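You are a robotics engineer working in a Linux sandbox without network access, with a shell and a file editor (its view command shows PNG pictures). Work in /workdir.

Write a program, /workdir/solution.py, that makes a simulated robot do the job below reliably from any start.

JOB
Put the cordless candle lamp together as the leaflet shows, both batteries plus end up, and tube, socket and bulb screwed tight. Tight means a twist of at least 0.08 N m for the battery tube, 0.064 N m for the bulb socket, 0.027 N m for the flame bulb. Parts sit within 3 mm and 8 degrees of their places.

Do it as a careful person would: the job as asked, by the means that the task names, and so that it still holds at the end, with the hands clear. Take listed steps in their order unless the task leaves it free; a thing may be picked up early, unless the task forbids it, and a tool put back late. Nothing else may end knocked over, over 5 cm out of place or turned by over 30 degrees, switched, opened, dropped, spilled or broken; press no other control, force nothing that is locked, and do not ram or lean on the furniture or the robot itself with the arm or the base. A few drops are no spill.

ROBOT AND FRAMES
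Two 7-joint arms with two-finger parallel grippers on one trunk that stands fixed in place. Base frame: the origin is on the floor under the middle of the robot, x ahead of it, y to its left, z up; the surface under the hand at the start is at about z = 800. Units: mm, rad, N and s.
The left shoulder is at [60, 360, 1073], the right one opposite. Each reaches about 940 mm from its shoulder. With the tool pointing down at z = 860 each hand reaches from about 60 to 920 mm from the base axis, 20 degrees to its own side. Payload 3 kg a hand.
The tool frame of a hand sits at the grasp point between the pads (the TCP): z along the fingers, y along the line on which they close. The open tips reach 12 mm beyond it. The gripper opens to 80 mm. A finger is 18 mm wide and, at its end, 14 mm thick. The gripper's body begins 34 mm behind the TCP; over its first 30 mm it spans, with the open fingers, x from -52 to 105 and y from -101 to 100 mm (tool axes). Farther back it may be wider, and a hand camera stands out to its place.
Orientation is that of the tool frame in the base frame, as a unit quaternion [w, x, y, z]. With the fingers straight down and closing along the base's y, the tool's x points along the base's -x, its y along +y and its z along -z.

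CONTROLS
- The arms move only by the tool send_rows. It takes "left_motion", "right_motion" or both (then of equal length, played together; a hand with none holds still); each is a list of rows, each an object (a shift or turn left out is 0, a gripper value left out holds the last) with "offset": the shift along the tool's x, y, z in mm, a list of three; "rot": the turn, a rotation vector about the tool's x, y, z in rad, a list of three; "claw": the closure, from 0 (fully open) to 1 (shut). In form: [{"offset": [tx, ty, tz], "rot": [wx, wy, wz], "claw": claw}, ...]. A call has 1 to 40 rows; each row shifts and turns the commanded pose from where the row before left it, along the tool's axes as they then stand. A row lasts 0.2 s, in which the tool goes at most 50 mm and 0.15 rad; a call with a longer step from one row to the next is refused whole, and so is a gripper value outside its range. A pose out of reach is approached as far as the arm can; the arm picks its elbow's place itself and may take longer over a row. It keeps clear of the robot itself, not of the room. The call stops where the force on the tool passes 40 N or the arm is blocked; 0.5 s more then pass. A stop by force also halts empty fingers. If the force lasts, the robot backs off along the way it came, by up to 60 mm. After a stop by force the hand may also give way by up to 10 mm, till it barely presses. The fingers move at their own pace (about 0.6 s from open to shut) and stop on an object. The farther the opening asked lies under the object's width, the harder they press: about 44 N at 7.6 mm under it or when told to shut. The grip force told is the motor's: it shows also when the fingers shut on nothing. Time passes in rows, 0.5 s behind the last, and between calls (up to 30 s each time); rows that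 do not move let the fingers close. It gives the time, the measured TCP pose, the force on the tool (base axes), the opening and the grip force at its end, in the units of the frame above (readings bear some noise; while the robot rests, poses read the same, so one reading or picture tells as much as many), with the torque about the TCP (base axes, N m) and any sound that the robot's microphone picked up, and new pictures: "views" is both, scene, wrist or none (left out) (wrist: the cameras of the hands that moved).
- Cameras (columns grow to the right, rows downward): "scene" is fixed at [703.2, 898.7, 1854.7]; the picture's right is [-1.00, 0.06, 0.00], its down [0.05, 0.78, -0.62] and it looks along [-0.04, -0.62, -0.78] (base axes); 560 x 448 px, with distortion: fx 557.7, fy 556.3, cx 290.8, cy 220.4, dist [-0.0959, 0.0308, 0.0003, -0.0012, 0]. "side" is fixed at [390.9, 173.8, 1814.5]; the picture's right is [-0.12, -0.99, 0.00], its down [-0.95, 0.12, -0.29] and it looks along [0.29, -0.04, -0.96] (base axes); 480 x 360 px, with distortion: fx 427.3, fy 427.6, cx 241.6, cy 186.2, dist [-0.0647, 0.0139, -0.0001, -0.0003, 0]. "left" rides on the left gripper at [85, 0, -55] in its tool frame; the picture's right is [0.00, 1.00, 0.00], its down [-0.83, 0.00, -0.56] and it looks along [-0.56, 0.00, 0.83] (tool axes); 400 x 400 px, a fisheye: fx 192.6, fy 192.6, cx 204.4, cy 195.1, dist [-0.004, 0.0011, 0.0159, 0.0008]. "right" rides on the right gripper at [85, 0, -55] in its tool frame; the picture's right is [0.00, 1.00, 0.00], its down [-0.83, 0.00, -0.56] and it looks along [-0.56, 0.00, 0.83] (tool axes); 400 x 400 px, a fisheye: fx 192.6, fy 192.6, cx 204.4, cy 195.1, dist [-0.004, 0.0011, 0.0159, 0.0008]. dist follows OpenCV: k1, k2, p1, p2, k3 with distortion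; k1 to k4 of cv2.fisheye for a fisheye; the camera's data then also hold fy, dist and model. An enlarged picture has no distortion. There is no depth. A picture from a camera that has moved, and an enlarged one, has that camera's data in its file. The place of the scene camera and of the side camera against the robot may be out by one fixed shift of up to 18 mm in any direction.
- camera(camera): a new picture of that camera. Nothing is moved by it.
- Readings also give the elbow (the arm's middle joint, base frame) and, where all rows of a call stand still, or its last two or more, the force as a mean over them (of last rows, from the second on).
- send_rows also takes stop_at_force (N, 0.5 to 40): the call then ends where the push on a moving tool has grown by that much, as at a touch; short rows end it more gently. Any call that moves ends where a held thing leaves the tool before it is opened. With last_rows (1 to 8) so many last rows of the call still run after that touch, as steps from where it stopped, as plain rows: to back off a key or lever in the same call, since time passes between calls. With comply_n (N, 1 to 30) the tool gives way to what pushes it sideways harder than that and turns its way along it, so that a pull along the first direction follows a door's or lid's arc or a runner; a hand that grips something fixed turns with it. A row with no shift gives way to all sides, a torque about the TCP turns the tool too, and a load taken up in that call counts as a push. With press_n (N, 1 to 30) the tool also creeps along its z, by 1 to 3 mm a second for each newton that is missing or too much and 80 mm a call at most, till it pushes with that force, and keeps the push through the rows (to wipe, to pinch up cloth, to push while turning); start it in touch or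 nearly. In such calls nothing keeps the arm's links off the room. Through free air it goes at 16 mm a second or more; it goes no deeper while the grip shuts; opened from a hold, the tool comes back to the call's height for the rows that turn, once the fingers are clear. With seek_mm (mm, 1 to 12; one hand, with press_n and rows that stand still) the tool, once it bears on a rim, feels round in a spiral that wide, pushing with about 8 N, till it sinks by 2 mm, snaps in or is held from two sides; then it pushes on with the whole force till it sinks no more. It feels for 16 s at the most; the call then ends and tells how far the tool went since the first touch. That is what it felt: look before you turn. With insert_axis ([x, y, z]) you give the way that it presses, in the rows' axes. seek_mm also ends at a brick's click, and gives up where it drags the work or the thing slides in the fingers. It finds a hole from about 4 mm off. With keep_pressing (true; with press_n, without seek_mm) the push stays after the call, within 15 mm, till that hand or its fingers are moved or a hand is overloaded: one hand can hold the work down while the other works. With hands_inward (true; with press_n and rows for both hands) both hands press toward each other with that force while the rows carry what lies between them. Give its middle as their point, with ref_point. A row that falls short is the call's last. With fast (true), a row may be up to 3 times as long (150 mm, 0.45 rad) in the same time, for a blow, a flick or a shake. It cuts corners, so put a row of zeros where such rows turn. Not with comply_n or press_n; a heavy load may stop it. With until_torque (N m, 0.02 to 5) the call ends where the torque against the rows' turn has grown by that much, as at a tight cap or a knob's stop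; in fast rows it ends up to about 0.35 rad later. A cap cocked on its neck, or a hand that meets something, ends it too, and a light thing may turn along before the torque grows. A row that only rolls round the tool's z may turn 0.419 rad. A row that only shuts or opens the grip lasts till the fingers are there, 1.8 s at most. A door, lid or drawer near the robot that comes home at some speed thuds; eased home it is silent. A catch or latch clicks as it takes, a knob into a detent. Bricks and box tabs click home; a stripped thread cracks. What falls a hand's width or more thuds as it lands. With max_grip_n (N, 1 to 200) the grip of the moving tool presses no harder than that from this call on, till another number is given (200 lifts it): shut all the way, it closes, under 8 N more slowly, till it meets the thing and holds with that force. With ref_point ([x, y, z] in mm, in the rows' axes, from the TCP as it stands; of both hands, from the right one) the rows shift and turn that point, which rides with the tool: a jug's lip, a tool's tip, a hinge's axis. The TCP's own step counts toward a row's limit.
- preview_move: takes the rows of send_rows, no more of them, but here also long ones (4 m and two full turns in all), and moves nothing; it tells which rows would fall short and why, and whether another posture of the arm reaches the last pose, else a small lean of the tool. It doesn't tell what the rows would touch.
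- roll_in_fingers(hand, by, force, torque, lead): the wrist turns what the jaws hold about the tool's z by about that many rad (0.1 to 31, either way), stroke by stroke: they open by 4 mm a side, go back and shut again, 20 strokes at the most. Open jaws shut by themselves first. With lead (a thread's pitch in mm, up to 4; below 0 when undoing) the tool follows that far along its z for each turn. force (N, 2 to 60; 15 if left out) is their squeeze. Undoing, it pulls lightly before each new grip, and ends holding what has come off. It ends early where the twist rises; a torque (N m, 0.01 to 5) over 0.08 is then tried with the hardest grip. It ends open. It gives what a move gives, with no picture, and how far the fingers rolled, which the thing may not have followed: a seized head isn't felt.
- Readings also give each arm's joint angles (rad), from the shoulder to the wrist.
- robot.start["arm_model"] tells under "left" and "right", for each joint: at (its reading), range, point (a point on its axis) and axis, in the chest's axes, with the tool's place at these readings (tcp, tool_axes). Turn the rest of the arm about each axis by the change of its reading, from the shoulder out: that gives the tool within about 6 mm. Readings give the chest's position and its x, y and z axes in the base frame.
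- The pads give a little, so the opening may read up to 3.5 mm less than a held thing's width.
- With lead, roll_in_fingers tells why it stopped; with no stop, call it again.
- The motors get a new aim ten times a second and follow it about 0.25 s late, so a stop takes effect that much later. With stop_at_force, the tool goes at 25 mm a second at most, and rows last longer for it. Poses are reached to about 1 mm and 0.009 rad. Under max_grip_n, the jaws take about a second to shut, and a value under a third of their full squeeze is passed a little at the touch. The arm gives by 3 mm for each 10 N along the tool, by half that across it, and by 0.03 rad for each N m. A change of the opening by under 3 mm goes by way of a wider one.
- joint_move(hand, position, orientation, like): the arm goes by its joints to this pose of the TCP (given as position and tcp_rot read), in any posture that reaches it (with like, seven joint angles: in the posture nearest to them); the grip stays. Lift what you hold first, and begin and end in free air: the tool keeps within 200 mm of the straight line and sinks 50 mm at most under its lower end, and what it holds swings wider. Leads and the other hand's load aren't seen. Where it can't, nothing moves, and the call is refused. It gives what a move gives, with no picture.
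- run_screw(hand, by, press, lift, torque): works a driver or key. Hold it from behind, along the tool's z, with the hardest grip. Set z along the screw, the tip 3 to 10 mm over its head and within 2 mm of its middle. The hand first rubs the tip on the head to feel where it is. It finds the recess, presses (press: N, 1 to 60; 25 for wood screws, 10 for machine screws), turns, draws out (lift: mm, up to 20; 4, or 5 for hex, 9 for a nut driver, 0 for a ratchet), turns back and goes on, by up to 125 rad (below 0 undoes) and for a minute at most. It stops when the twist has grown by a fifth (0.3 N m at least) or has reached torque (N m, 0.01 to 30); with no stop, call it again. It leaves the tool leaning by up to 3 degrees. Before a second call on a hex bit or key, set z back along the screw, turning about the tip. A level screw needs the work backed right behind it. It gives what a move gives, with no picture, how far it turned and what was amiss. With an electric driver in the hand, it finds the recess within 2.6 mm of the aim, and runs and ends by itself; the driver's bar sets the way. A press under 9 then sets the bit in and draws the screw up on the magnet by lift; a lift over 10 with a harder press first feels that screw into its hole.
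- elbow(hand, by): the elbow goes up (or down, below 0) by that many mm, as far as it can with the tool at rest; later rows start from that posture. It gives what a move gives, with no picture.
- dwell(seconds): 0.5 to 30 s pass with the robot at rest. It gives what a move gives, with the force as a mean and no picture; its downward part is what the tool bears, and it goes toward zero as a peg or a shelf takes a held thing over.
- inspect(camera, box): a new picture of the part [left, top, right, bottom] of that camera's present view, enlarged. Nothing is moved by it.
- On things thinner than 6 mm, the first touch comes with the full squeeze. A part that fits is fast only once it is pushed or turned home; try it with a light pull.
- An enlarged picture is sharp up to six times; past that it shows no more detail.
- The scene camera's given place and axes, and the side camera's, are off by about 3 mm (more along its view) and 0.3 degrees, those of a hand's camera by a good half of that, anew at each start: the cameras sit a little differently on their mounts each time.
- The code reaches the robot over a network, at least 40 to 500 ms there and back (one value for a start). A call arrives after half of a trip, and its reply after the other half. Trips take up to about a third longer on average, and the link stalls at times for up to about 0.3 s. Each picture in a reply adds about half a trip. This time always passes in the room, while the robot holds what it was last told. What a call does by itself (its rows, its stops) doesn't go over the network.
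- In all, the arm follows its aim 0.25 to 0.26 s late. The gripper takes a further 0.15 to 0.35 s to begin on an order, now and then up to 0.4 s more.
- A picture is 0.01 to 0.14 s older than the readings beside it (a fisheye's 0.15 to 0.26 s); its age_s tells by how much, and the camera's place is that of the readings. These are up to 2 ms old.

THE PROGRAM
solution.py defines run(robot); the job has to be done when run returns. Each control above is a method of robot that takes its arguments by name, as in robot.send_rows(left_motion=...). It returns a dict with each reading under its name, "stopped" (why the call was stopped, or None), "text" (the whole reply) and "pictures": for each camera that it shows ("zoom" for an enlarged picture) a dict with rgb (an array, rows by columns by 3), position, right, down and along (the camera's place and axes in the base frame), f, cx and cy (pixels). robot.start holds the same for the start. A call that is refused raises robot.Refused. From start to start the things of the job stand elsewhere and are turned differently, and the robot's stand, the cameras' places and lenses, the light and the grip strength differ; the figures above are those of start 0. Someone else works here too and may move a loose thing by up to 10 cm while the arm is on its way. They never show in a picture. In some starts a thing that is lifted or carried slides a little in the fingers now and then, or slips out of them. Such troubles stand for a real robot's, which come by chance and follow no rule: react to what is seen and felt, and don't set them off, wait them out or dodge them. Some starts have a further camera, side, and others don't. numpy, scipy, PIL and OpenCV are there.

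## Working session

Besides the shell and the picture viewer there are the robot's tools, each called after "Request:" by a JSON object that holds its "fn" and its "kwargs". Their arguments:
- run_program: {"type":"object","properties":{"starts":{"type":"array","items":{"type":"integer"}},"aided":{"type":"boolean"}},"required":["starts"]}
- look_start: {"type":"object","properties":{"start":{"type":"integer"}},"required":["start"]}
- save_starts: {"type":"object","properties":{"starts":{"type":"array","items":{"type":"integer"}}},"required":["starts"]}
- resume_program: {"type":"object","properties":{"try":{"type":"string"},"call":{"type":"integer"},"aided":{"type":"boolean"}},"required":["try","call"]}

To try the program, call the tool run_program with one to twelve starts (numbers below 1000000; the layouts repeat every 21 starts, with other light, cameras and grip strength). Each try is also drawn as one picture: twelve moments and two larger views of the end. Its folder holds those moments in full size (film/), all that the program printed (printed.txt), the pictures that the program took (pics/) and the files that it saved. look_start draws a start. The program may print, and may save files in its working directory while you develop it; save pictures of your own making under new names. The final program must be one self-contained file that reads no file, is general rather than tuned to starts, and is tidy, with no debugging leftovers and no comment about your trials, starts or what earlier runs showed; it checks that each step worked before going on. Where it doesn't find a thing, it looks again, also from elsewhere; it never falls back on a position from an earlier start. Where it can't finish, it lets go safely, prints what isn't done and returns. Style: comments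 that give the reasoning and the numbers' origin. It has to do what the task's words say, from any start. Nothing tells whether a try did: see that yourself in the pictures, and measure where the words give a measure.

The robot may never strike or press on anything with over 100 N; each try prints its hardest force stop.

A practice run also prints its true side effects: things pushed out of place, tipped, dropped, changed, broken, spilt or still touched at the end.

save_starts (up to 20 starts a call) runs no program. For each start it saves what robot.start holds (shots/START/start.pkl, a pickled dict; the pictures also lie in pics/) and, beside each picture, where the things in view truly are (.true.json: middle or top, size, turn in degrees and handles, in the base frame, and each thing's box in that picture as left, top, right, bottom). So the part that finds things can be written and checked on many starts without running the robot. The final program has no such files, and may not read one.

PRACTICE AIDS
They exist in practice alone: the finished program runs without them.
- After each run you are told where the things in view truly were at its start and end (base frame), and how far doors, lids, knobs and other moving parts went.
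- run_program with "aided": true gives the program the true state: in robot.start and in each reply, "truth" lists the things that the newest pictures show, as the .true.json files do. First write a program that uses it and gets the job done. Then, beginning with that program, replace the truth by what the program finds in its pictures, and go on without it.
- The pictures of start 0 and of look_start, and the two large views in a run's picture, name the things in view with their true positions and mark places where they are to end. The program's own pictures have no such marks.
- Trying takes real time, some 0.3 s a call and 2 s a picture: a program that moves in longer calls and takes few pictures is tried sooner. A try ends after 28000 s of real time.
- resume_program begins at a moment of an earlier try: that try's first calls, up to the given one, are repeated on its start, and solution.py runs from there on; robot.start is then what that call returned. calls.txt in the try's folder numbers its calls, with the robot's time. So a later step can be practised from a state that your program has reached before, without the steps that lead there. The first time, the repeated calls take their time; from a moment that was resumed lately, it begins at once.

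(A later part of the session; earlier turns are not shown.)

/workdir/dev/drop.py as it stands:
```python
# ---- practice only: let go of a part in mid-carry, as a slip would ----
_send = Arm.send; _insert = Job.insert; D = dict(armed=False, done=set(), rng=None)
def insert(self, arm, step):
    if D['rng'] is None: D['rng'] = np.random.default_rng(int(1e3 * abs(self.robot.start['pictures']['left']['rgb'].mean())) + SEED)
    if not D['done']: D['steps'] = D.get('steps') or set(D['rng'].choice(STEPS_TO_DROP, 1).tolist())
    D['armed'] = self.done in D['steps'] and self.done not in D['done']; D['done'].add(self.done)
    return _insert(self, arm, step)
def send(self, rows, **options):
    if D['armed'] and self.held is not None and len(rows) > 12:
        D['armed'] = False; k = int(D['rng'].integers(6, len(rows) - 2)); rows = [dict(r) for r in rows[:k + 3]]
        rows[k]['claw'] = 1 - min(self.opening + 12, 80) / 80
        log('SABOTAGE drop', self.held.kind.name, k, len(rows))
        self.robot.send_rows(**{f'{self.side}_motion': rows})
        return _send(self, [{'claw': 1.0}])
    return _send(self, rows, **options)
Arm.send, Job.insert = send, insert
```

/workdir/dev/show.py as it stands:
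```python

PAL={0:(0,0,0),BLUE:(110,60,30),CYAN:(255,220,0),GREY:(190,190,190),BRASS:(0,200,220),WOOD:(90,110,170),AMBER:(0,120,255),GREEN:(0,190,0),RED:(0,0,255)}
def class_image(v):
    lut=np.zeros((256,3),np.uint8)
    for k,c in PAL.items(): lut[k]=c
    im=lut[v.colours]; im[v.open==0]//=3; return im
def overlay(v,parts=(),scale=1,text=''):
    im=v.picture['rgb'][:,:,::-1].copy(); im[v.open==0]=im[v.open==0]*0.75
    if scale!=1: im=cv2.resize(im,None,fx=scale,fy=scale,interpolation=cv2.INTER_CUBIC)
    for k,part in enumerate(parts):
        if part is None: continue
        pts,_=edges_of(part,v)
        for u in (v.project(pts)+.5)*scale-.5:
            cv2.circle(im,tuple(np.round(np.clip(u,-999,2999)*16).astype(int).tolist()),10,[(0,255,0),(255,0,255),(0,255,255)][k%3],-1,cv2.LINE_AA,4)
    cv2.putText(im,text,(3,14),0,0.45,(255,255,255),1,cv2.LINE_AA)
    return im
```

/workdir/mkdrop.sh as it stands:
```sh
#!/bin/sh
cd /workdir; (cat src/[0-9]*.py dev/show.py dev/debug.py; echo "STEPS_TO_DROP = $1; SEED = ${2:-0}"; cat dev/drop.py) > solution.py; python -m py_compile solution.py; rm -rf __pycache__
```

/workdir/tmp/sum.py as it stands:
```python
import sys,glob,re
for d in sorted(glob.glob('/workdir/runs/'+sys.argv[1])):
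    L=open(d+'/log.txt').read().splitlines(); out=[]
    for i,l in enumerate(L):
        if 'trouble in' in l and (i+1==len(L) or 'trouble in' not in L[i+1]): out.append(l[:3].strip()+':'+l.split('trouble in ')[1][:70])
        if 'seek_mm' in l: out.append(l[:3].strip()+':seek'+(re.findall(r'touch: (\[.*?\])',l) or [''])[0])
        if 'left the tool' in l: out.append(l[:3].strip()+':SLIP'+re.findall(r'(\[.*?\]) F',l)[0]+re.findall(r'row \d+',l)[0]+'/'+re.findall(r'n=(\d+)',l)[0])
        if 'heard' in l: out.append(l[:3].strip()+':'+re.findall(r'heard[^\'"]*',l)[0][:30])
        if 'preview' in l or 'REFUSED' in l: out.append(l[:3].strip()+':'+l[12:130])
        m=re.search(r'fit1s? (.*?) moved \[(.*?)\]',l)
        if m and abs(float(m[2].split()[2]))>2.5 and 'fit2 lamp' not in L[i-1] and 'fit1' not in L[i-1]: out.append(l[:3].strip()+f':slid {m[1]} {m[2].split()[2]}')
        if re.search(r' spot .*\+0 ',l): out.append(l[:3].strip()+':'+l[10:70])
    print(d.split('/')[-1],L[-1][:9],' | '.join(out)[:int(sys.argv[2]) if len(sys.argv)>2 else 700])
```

Request:
{"fn": "run_program", "kwargs": {"starts": [126,128,130,131,132,133,134,135,136,137,138,141], "aided": true}}

```text
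start 126: the program ran to its end; ended at 905 s after 419 calls; force stops 0; side effects: none; picture: runs/033_start126/film.png
truly, at the start (base frame, mm): weighted lamp foot middle [712.0, 7.0, 820.0], turned -61.0 degrees; battery middle [801.0, -183.0, 825.0], turned -78.0 degrees; battery middle [627.0, 112.0, 825.0], turned 124.0 degrees; candle sleeve middle [652.0, -123.0, 848.0], turned -138.0 degrees; holly ring middle [731.0, 353.0, 808.0], turned 167.0 degrees; battery tube middle [871.0, -24.0, 860.0], turned 111.0 degrees; bulb socket middle [633.0, 164.0, 811.0], turned 15.0 degrees; flame bulb middle [844.0, -326.0, 829.0], turned 154.0 degrees; drilled parts block middle [730.0, -250.0, 810.0], turned -90.0 degrees
truly, at the end (base frame, mm): weighted lamp foot middle [713.0, 9.0, 820.0], turned -62.0 degrees; battery middle [714.0, 10.0, 923.0], turned -3.0 degrees; battery middle [713.0, 9.0, 873.0], turned 179.0 degrees; candle sleeve middle [713.0, 10.0, 892.0], turned -128.0 degrees; holly ring middle [714.0, 11.0, 852.0], turned 120.0 degrees; battery tube middle [713.0, 9.0, 890.0], turned -18.0 degrees; bulb socket middle [713.0, 9.0, 954.0], turned -25.0 degrees; flame bulb middle [713.0, 9.0, 984.0], turned -176.0 degrees
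truly, parts that move: top wrapping sideboard drawer slides from 0 (shut) to 308 (open) mm: 0 at the start, 0 to 0 on the way, 0 at the end; right wrapping sideboard door turns from 0 (shut) to 108 (open) degrees: 0 at the start, 0 to 0 on the way, 0 at the end; middle wrapping sideboard drawer slides from 0 (shut) to 308 (open) mm: 0 at the start, 0 to 0 on the way, 0 at the end
Step 2, attempt 1: the battery tube left the fingers.
Step 2, attempt 2: the battery tube is not where it was.
Step 2, attempt 3: the battery tube is not where it was.
Step 2, attempt 4: the battery tube is not where it was.
Step 2, attempt 5: the battery tube is not where it was.
Step 2, attempt 6: the battery tube is not to be made out in the fingers.
Step 2, attempt 7: the battery tube is not to be made out in the fingers.
The lamp is together.
robot time 905 s, calls 419, real 961 s

start 128: the program ran to its end; ended at 722 s after 343 calls; force stops 0; side effects: lamp socket on the floor; picture: runs/033_start128/film.png
truly, at the start (base frame, mm): weighted lamp foot middle [726.0, 51.0, 820.0], turned -175.0 degrees; battery middle [662.0, -234.0, 825.0], turned -30.0 degrees; battery middle [820.0, -227.0, 825.0], turned -5.0 degrees; candle sleeve middle [767.0, -52.0, 848.0], turned -21.0 degrees; holly ring middle [723.0, 359.0, 808.0], turned 109.0 degrees; battery tube middle [636.0, 73.0, 860.0], turned -145.0 degrees; bulb socket middle [647.0, 175.0, 811.0], turned 56.0 degrees; flame bulb middle [684.0, -64.0, 829.0], turned 52.0 degrees; leaflet middle [889.0, 320.0, 933.0], turned -90.0 degrees; drilled parts block middle [730.0, -200.0, 810.0], turned -90.0 degrees; top wrapping sideboard drawer middle [724.0, 350.0, 630.0], slid to 0.0 (shut 0.0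, open 308.0)
truly, at the end (base frame, mm): weighted lamp foot middle [726.0, 51.0, 820.0], turned -176.0 degrees; battery middle [727.0, 51.0, 923.0], turned 100.0 degrees; battery middle [726.0, 51.0, 873.0], turned 86.0 degrees; candle sleeve middle [726.0, 51.0, 892.0], turned 96.0 degrees; holly ring middle [726.0, 51.0, 852.0], turned 64.0 degrees; battery tube middle [726.0, 51.0, 890.0], turned -145.0 degrees; bulb socket middle [657.0, -715.0, 11.0], turned 134.0 degrees; flame bulb middle [684.0, -64.0, 829.0], turned 52.0 degrees
truly, parts that move: top wrapping sideboard drawer slides from 0 (shut) to 308 (open) mm: 0 at the start, 0 to 0 on the way, 0 at the end; right wrapping sideboard door turns from 0 (shut) to 108 (open) degrees: 0 at the start, 0 to 0 on the way, 0 at the end; middle wrapping sideboard drawer slides from 0 (shut) to 308 (open) mm: 0 at the start, 0 to 0 on the way, 0 at the end
Step 7, attempt 1: the bulb socket left the fingers.
Step 7, attempt 2: the bulb socket is not to be seen on the lamp.
Step 7, attempt 3: the bulb socket is not to be seen on the lamp.
Step 7, attempt 4: the bulb socket is not to be seen on the lamp.
Step 7, attempt 5: the bulb socket is not to be seen on the lamp.
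Step 7, attempt 6: the bulb socket is not to be seen on the lamp.
Step 7, attempt 7: the bulb socket is not to be seen on the lamp.
Step 7, attempt 8: the bulb socket is not to be seen on the lamp.
Step 7, attempt 9: the bulb socket is not to be seen on the lamp.
Not done: bulb socket, flame bulb.
robot time 722 s, calls 343, real 756 s

start 130: the program ran to its end; ended at 613 s after 301 calls; force stops 0; side effects: none; picture: runs/033_start130/film.png
truly, at the start (base frame, mm): weighted lamp foot middle [607.0, -9.0, 820.0], turned 171.0 degrees; battery middle [693.0, -164.0, 825.0], turned -8.0 degrees; battery middle [568.0, -209.0, 825.0], turned -63.0 degrees; candle sleeve middle [645.0, -126.0, 848.0], turned 120.0 degrees; holly ring middle [725.0, -42.0, 808.0], turned -116.0 degrees; battery tube middle [851.0, -250.0, 860.0], turned 152.0 degrees; bulb socket middle [644.0, 299.0, 811.0], turned -10.0 degrees; flame bulb middle [838.0, -164.0, 829.0], turned -108.0 degrees; drilled parts block middle [680.0, -300.0, 810.0], turned -90.0 degrees; leaflet middle [811.0, 247.0, 933.0], turned -90.0 degrees
truly, at the end (base frame, mm): weighted lamp foot middle [610.0, -5.0, 820.0], turned 169.0 degrees; battery middle [610.0, -4.0, 923.0], turned 73.0 degrees; battery middle [611.0, -4.0, 873.0], turned -53.0 degrees; candle sleeve middle [610.0, -4.0, 892.0], turned 125.0 degrees; holly ring middle [610.0, -5.0, 852.0], turned -123.0 degrees; battery tube middle [610.0, -5.0, 890.0], turned -68.0 degrees; bulb socket middle [610.0, -5.0, 954.0], turned -73.0 degrees; flame bulb middle [610.0, -5.0, 984.0], turned -16.0 degrees; tissue box middle [729.0, 602.0, 836.0], turned -72.0 degrees; drilled parts block middle [680.0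, -300.0, 810.0], turned -90.0 degrees
truly, parts that move: top wrapping sideboard drawer slides from 0 (shut) to 308 (open) mm: 0 at the start, 0 to 0 on the way, 0 at the end; right wrapping sideboard door turns from 0 (shut) to 108 (open) degrees: 0 at the start, 0 to 0 on the way, 0 at the end; middle wrapping sideboard drawer slides from 0 (shut) to 308 (open) mm: 0 at the start, 0 to 0 on the way, 0 at the end
Step 2, attempt 1: the battery tube left the fingers.
The lamp is together.
robot time 613 s, calls 301, real 761 s

start 131: the program ran to its end; ended at 582 s after 303 calls; force stops 0; side effects: lamp sleeve on the floor; picture: runs/033_start131/film.png
truly, at the start (base frame, mm): weighted lamp foot middle [694.0, -80.0, 820.0], turned 140.0 degrees; battery middle [606.0, -380.0, 825.0], turned 35.0 degrees; battery middle [757.0, -235.0, 825.0], turned 28.0 degrees; candle sleeve middle [598.0, -8.0, 848.0], turned -86.0 degrees; holly ring middle [582.0, -133.0, 808.0], turned -93.0 degrees; battery tube middle [578.0, 98.0, 860.0], turned -167.0 degrees; bulb socket middle [641.0, 187.0, 811.0], turned 104.0 degrees; flame bulb middle [596.0, -207.0, 829.0], turned 53.0 degrees; leaflet middle [787.0, 229.0, 933.0], turned -88.0 degrees; drilled parts block middle [680.0, -300.0, 810.0], turned -90.0 degrees
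truly, at the end (base frame, mm): weighted lamp foot middle [695.0, -79.0, 820.0], turned 143.0 degrees; battery middle [694.0, -79.0, 873.0], turned 81.0 degrees; battery middle [695.0, -79.0, 923.0], turned 81.0 degrees; candle sleeve middle [289.0, 47.0, 13.0], turned 98.0 degrees; holly ring middle [582.0, -133.0, 808.0], turned -93.0 degrees; battery tube middle [695.0, -79.0, 890.0], turned 180.0 degrees; bulb socket middle [641.0, 187.0, 811.0], turned 104.0 degrees; flame bulb middle [596.0, -207.0, 829.0], turned 53.0 degrees; drilled parts block middle [680.0, -300.0, 810.0], turned -90.0 degrees; tissue box middle [729.0, 601.0, 836.0], turned -72.0 degrees
truly, parts that move: top wrapping sideboard drawer slides from 0 (shut) to 308 (open) mm: 0 at the start, 0 to 0 on the way, 0 at the end
Step 5, attempt 1: the candle sleeve left the fingers.
Step 5, attempt 2: the candle sleeve does not sit as it should.
Step 5, attempt 3: the candle sleeve does not sit as it should.
Step 5, attempt 4: the candle sleeve is not to be seen on the lamp.
Step 5, attempt 5: the candle sleeve does not sit as it should.
Step 5, attempt 6: the candle sleeve does not sit as it should.
Step 5, attempt 7: the candle sleeve is not to be seen on the lamp.
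Step 5, attempt 8: the candle sleeve does not sit as it should.
Step 5, attempt 9: the candle sleeve does not sit as it should.
Not done: candle sleeve, holly ring, bulb socket, flame bulb.
robot time 582 s, calls 303, real 653 s

start 132: the program ran to its end; ended at 688 s after 333 calls; force stops 0; side effects: none; picture: runs/033_start132/film.png
truly, at the start (base frame, mm): weighted lamp foot middle [735.0, -35.0, 820.0], turned -103.0 degrees; battery middle [704.0, -122.0, 825.0], turned 40.0 degrees; battery middle [589.0, -131.0, 825.0], turned 53.0 degrees; candle sleeve middle [898.0, -271.0, 848.0], turned 92.0 degrees; holly ring middle [614.0, 38.0, 808.0], turned -36.0 degrees; battery tube middle [772.0, -159.0, 860.0], turned 86.0 degrees; bulb socket middle [598.0, 272.0, 811.0], turned 169.0 degrees; flame bulb middle [619.0, -319.0, 829.0], turned 161.0 degrees; drilled parts block middle [680.0, -250.0, 810.0], turned -90.0 degrees; leaflet middle [823.0, 269.0, 933.0], turned -93.0 degrees
truly, at the end (base frame, mm): weighted lamp foot middle [654.0, -72.0, 820.0], turned -114.0 degrees; battery middle [655.0, -71.0, 923.0], turned -10.0 degrees; battery middle [654.0, -72.0, 873.0], turned 70.0 degrees; candle sleeve middle [654.0, -71.0, 892.0], turned 125.0 degrees; holly ring middle [654.0, -71.0, 852.0], turned -55.0 degrees; battery tube middle [654.0, -72.0, 890.0], turned 83.0 degrees; bulb socket middle [654.0, -72.0, 954.0], turned 126.0 degrees; flame bulb middle [654.0, -72.0, 984.0], turned 106.0 degrees
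truly, parts that move: top wrapping sideboard drawer slides from 0 (shut) to 308 (open) mm: 0 at the start, 0 to 0 on the way, 0 at the end; right wrapping sideboard door turns from 0 (shut) to 108 (open) degrees: 0 at the start, 0 to 0 on the way, 0 at the end; middle wrapping sideboard drawer slides from 0 (shut) to 308 (open) mm: 0 at the start, 0 to 0 on the way, 0 at the end
Step 2, attempt 1: the foot is not where it was.
Step 2, attempt 1: the battery tube left the fingers.
Step 8, attempt 1: the flame bulb left the fingers.
The lamp is together.
robot time 688 s, calls 333, real 840 s

start 133: the program ran to its end; ended at 872 s after 437 calls; force stops 0; side effects: none; picture: runs/033_start133/film.png
truly, at the start (base frame, mm): weighted lamp foot middle [810.0, -84.0, 820.0], turned 115.0 degrees; battery middle [709.0, -246.0, 825.0], turned -114.0 degrees; battery middle [667.0, -31.0, 825.0], turned -77.0 degrees; candle sleeve middle [907.0, -116.0, 848.0], turned 17.0 degrees; holly ring middle [707.0, 43.0, 808.0], turned 12.0 degrees; battery tube middle [869.0, -213.0, 860.0], turned -43.0 degrees; bulb socket middle [755.0, 113.0, 811.0], turned 96.0 degrees; flame bulb middle [680.0, -285.0, 829.0], turned -154.0 degrees; leaflet middle [920.0, 234.0, 933.0], turned -90.0 degrees; drilled parts block middle [780.0, -300.0, 810.0], turned -90.0 degrees
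truly, at the end (base frame, mm): weighted lamp foot middle [765.0, -116.0, 820.0], turned -15.0 degrees; battery middle [766.0, -116.0, 923.0], turned -84.0 degrees; battery middle [766.0, -116.0, 873.0], turned -84.0 degrees; candle sleeve middle [765.0, -117.0, 892.0], turned -59.0 degrees; holly ring middle [765.0, -117.0, 852.0], turned -6.0 degrees; battery tube middle [765.0, -116.0, 890.0], turned 78.0 degrees; bulb socket middle [718.0, 48.0, 813.0], turned 142.0 degrees; flame bulb middle [680.0, -285.0, 829.0], turned -154.0 degrees
truly, parts that move: top wrapping sideboard drawer slides from 0 (shut) to 308 (open) mm: 0 at the start, 0 to 0 on the way, 0 at the end; right wrapping sideboard door turns from 0 (shut) to 108 (open) degrees: 0 at the start, 0 to 0 on the way, 0 at the end; middle wrapping sideboard drawer slides from 0 (shut) to 308 (open) mm: 0 at the start, 0 to 0 on the way, 0 at the end
Step 2, attempt 1: the battery tube left the fingers.
Step 2, attempt 2: the fingers met something on the way down to the battery tube.
Step 7, attempt 1: the bulb socket left the fingers.
Step 7, attempt 2: the bulb socket is not where it was.
Step 7, attempt 3: the bulb socket is not where it was.
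Step 7, attempt 4: the bulb socket is not where it was.
Step 7, attempt 5: the bulb socket is not where it was.
Step 7, attempt 6: the bulb socket is not where it was.
Step 7, attempt 7: the fingers shut to 22 mm on the bulb socket.
Step 7, attempt 8: the bulb socket is not where it was.
Step 7, attempt 9: the bulb socket is not where it was.
Not done: bulb socket, flame bulb.
robot time 872 s, calls 437, real 846 s

start 134: the program ran to its end; ended at 734 s after 357 calls; force stops 0; side effects: none; picture: runs/033_start134/film.png
truly, at the start (base frame, mm): weighted lamp foot middle [666.0, 190.0, 820.0], turned 109.0 degrees; battery middle [640.0, -273.0, 825.0], turned 1.0 degrees; battery middle [832.0, -403.0, 825.0], turned -54.0 degrees; candle sleeve middle [734.0, -130.0, 848.0], turned -22.0 degrees; holly ring middle [633.0, 2.0, 808.0], turned 136.0 degrees; battery tube middle [801.0, -154.0, 860.0], turned 170.0 degrees; bulb socket middle [731.0, -58.0, 811.0], turned 173.0 degrees; flame bulb middle [896.0, -165.0, 829.0], turned -177.0 degrees; drilled parts block middle [730.0, -350.0, 810.0], turned -90.0 degrees; leaflet middle [889.0, 170.0, 933.0], turned -90.0 degrees; tissue box middle [779.0, 551.0, 836.0], turned -72.0 degrees; top wrapping sideboard drawer middle [724.0, 200.0, 630.0], slid to 0.0 (shut 0.0, open 308.0)
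truly, at the end (base frame, mm): weighted lamp foot middle [732.0, 31.0, 820.0], turned 134.0 degrees; battery middle [732.0, 31.0, 923.0], turned 75.0 degrees; battery middle [732.0, 31.0, 873.0], turned 24.0 degrees; candle sleeve middle [733.0, 31.0, 892.0], turned 57.0 degrees; holly ring middle [734.0, 32.0, 852.0], turned 176.0 degrees; battery tube middle [732.0, 31.0, 890.0], turned -148.0 degrees; bulb socket middle [732.0, 31.0, 954.0], turned 95.0 degrees; flame bulb middle [732.0, 31.0, 984.0], turned 121.0 degrees; drilled parts block middle [730.0, -350.0, 810.0], turned -90.0 degrees
truly, parts that move: top wrapping sideboard drawer slides from 0 (shut) to 308 (open) mm: 0 at the start, 0 to 0 on the way, 0 at the end; middle wrapping sideboard drawer slides from 0 (shut) to 308 (open) mm: 0 at the start, 0 to 0 on the way, 0 at the end; right wrapping sideboard door turns from 0 (shut) to 108 (open) degrees: 0 at the start, 0 to 0 on the way, 0 at the end
Step 7, attempt 1: the bulb socket left the fingers.
Step 7, attempt 2: the bulb socket is not where it was.
Step 7, attempt 3: the bulb socket does not go on.
Step 7, attempt 4: the bulb socket does not go on.
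Step 7, attempt 5: the bulb socket is not where it was.
The lamp is together.
robot time 734 s, calls 357, real 790 s

start 135: the program ran to its end; ended at 573 s after 287 calls; force stops 0; side effects: none; picture: runs/033_start135/film.png
truly, at the start (base frame, mm): weighted lamp foot middle [833.0, -352.0, 820.0], turned -174.0 degrees; battery middle [562.0, -230.0, 825.0], turned 27.0 degrees; battery middle [568.0, -157.0, 825.0], turned -176.0 degrees; candle sleeve middle [585.0, -352.0, 848.0], turned -76.0 degrees; holly ring middle [677.0, -27.0, 808.0], turned -70.0 degrees; battery tube middle [745.0, -129.0, 860.0], turned -25.0 degrees; bulb socket middle [575.0, 118.0, 811.0], turned 106.0 degrees; flame bulb middle [830.0, -233.0, 829.0], turned -112.0 degrees; leaflet middle [829.0, 170.0, 933.0], turned -91.0 degrees; drilled parts block middle [680.0, -350.0, 810.0], turned -90.0 degrees
truly, at the end (base frame, mm): weighted lamp foot middle [793.0, -375.0, 820.0], turned 173.0 degrees; candle sleeve middle [793.0, -375.0, 892.0], turned -116.0 degrees; holly ring middle [794.0, -376.0, 852.0], turned -88.0 degrees; battery tube middle [793.0, -375.0, 890.0], turned -86.0 degrees; bulb socket middle [793.0, -375.0, 954.0], turned 23.0 degrees; flame bulb middle [793.0, -375.0, 984.0], turned -42.0 degrees; drilled parts block middle [680.0, -350.0, 810.0], turned -90.0 degrees; tissue box middle [729.0, 552.0, 836.0], turned -72.0 degrees
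truly, parts that move: top wrapping sideboard drawer slides from 0 (shut) to 308 (open) mm: 0 at the start, 0 to 0 on the way, 0 at the end; right wrapping sideboard door turns from 0 (shut) to 108 (open) degrees: 0 at the start, 0 to 0 on the way, 0 at the end; middle wrapping sideboard drawer slides from 0 (shut) to 308 (open) mm: 0 at the start, 0 to 0 on the way, 0 at the end
Step 8, attempt 1: the flame bulb left the fingers.
The lamp is together.
robot time 573 s, calls 287, real 693 s

start 136: the program ran to its end; ended at 575 s after 258 calls; force stops 0; side effects: none; picture: runs/033_start136/film.png
truly, at the start (base frame, mm): weighted lamp foot middle [713.0, 31.0, 820.0], turned -15.0 degrees; battery middle [631.0, 101.0, 825.0], turned -78.0 degrees; battery middle [857.0, -289.0, 825.0], turned 78.0 degrees; candle sleeve middle [767.0, -93.0, 848.0], turned -59.0 degrees; holly ring middle [650.0, 294.0, 808.0], turned -20.0 degrees; battery tube middle [611.0, -64.0, 860.0], turned 76.0 degrees; bulb socket middle [601.0, 211.0, 811.0], turned 114.0 degrees; flame bulb middle [758.0, -198.0, 829.0], turned -30.0 degrees; leaflet middle [830.0, 329.0, 933.0], turned -92.0 degrees; drilled parts block middle [680.0, -200.0, 810.0], turned -90.0 degrees
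truly, at the end (base frame, mm): weighted lamp foot middle [716.0, 32.0, 820.0], turned -18.0 degrees; battery middle [716.0, 32.0, 873.0], turned -86.0 degrees; battery middle [715.0, 32.0, 923.0], turned 173.0 degrees; candle sleeve middle [715.0, 33.0, 892.0], turned -87.0 degrees; holly ring middle [716.0, 33.0, 852.0], turned -55.0 degrees; battery tube middle [716.0, 32.0, 890.0], turned 76.0 degrees; bulb socket middle [716.0, 32.0, 954.0], turned 96.0 degrees; flame bulb middle [716.0, 32.0, 984.0], turned 69.0 degrees
truly, parts that move: top wrapping sideboard drawer slides from 0 (shut) to 308 (open) mm: 0 at the start, 0 to 0 on the way, 0 at the end
Step 5, attempt 1: the candle sleeve left the fingers.
The lamp is together.
robot time 575 s, calls 258, real 675 s

start 137: the program ran to its end; ended at 505 s after 255 calls; force stops 0; side effects: none; picture: runs/033_start137/film.png
truly, at the start (base frame, mm): weighted lamp foot middle [696.0, -88.0, 820.0], turned -36.0 degrees; battery middle [824.0, -157.0, 825.0], turned 7.0 degrees; battery middle [583.0, -305.0, 825.0], turned 156.0 degrees; candle sleeve middle [775.0, -271.0, 848.0], turned -120.0 degrees; holly ring middle [599.0, 59.0, 808.0], turned -165.0 degrees; battery tube middle [867.0, -41.0, 860.0], turned 4.0 degrees; bulb socket middle [566.0, -17.0, 811.0], turned 25.0 degrees; flame bulb middle [583.0, -385.0, 829.0], turned -10.0 degrees; drilled parts block middle [680.0, -300.0, 810.0], turned -90.0 degrees; leaflet middle [833.0, 229.0, 933.0], turned -91.0 degrees
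truly, at the end (base frame, mm): weighted lamp foot middle [698.0, -87.0, 820.0], turned -48.0 degrees; battery middle [698.0, -87.0, 923.0], turned 28.0 degrees; battery middle [698.0, -88.0, 873.0], turned 158.0 degrees; candle sleeve middle [698.0, -88.0, 892.0], turned -120.0 degrees; holly ring middle [699.0, -87.0, 852.0], turned 165.0 degrees; battery tube middle [698.0, -87.0, 890.0], turned 34.0 degrees; bulb socket middle [698.0, -87.0, 954.0], turned -22.0 degrees; flame bulb middle [698.0, -87.0, 984.0], turned -6.0 degrees; drilled parts block middle [680.0, -300.0, 810.0], turned -90.0 degrees; tissue box middle [729.0, 601.0, 836.0], turned -72.0 degrees
truly, parts that move: top wrapping sideboard drawer slides from 0 (shut) to 308 (open) mm: 0 at the start, 0 to 0 on the way, 0 at the end; right wrapping sideboard door turns from 0 (shut) to 108 (open) degrees: 0 at the start, 0 to 0 on the way, 0 at the end
Step 7, attempt 1: the bulb socket left the fingers.
The lamp is together.
robot time 504 s, calls 255, real 625 s

start 138: the program ran to its end; ended at 950 s after 431 calls; force stops 0; side effects: none; picture: runs/033_start138/film.png
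truly, at the start (base frame, mm): weighted lamp foot middle [835.0, -158.0, 820.0], turned 31.0 degrees; battery middle [871.0, -306.0, 825.0], turned 73.0 degrees; battery middle [668.0, -87.0, 825.0], turned -111.0 degrees; candle sleeve middle [659.0, -173.0, 848.0], turned 111.0 degrees; holly ring middle [624.0, 235.0, 808.0], turned -113.0 degrees; battery tube middle [791.0, -319.0, 860.0], turned 143.0 degrees; bulb socket middle [625.0, -80.0, 811.0], turned -124.0 degrees; flame bulb middle [828.0, -386.0, 829.0], turned -48.0 degrees; drilled parts block middle [680.0, -350.0, 810.0], turned -90.0 degrees; leaflet middle [827.0, 142.0, 933.0], turned -90.0 degrees
truly, at the end (base frame, mm): weighted lamp foot middle [622.0, 81.0, 820.0], turned 1.0 degrees; battery middle [622.0, 80.0, 923.0], turned 107.0 degrees; candle sleeve middle [622.0, 80.0, 892.0], turned 102.0 degrees; holly ring middle [622.0, 79.0, 852.0], turned -155.0 degrees; battery tube middle [622.0, 81.0, 890.0], turned 132.0 degrees; bulb socket middle [622.0, 81.0, 954.0], turned -145.0 degrees; flame bulb middle [622.0, 81.0, 984.0], turned 6.0 degrees; drilled parts block middle [680.0, -350.0, 810.0], turned -90.0 degrees; tissue box middle [729.0, 551.0, 836.0], turned -72.0 degrees
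truly, parts that move: top wrapping sideboard drawer slides from 0 (shut) to 308 (open) mm: 0 at the start, 0 to 0 on the way, 0 at the end; middle wrapping sideboard drawer slides from 0 (shut) to 308 (open) mm: 0 at the start, 0 to 0 on the way, 0 at the end; right wrapping sideboard door turns from 0 (shut) to 108 (open) degrees: 0 at the start, 0 to 0 on the way, 0 at the end
Step 2, attempt 1: the battery tube left the fingers.
Step 2, attempt 2: the battery tube is not to be made out in the fingers.
Step 2, attempt 3: the battery tube is not to be made out in the fingers.
Step 2, attempt 4: the battery tube is not to be made out in the fingers.
Step 2, attempt 5: the battery tube is not to be made out in the fingers.
Step 2, attempt 6: the fingers shut to 31 mm on the battery tube.
Step 2, attempt 7: the foot is not where it was.
Step 2, attempt 8: the foot is not where it was.
The lamp is together.
robot time 950 s, calls 431, real 905 s

start 141: the program ran to its end; ended at 777 s after 376 calls; force stops 0; side effects: none; picture: runs/033_start141/film.png
truly, at the start (base frame, mm): weighted lamp foot middle [625.0, -90.0, 820.0], turned -174.0 degrees; battery middle [801.0, -314.0, 825.0], turned 17.0 degrees; battery middle [716.0, -61.0, 825.0], turned -36.0 degrees; candle sleeve middle [752.0, -337.0, 848.0], turned -174.0 degrees; holly ring middle [594.0, 164.0, 808.0], turned -160.0 degrees; battery tube middle [743.0, -198.0, 860.0], turned 55.0 degrees; bulb socket middle [668.0, 27.0, 811.0], turned -65.0 degrees; flame bulb middle [816.0, -457.0, 829.0], turned -58.0 degrees; drilled parts block middle [680.0, -350.0, 810.0], turned -90.0 degrees; leaflet middle [829.0, 180.0, 933.0], turned -90.0 degrees
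truly, at the end (base frame, mm): weighted lamp foot middle [625.0, -90.0, 820.0], turned -171.0 degrees; battery middle [626.0, -89.0, 873.0], turned -15.0 degrees; candle sleeve middle [625.0, -90.0, 892.0], turned -151.0 degrees; holly ring middle [625.0, -91.0, 852.0], turned 170.0 degrees; battery tube middle [625.0, -90.0, 890.0], turned 62.0 degrees; bulb socket middle [623.0, 44.0, 811.0], turned 136.0 degrees; flame bulb middle [816.0, -457.0, 829.0], turned -58.0 degrees; drilled parts block middle [680.0, -350.0, 810.0], turned -90.0 degrees; tissue box middle [729.0, 551.0, 836.0], turned -72.0 degrees
truly, parts that move: top wrapping sideboard drawer slides from 0 (shut) to 308 (open) mm: 0 at the start, 0 to 0 on the way, 0 at the end; middle wrapping sideboard drawer slides from 0 (shut) to 308 (open) mm: 0 at the start, 0 to 0 on the way, 0 at the end
Step 7, attempt 1: the bulb socket left the fingers.
Step 7, attempt 2: the bulb socket is not where it was.
Step 7, attempt 3: the bulb socket is not where it was.
Step 7, attempt 4: the bulb socket is not where it was.
Step 7, attempt 5: the bulb socket is not where it was.
Step 7, attempt 6: the bulb socket is not where it was.
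Step 7, attempt 7: the bulb socket is not where it was.
Step 7, attempt 8: the bulb socket is not where it was.
Step 7, attempt 9: the bulb socket is not where it was.
Not done: bulb socket, flame bulb.
robot time 777 s, calls 376, real 767 s
```

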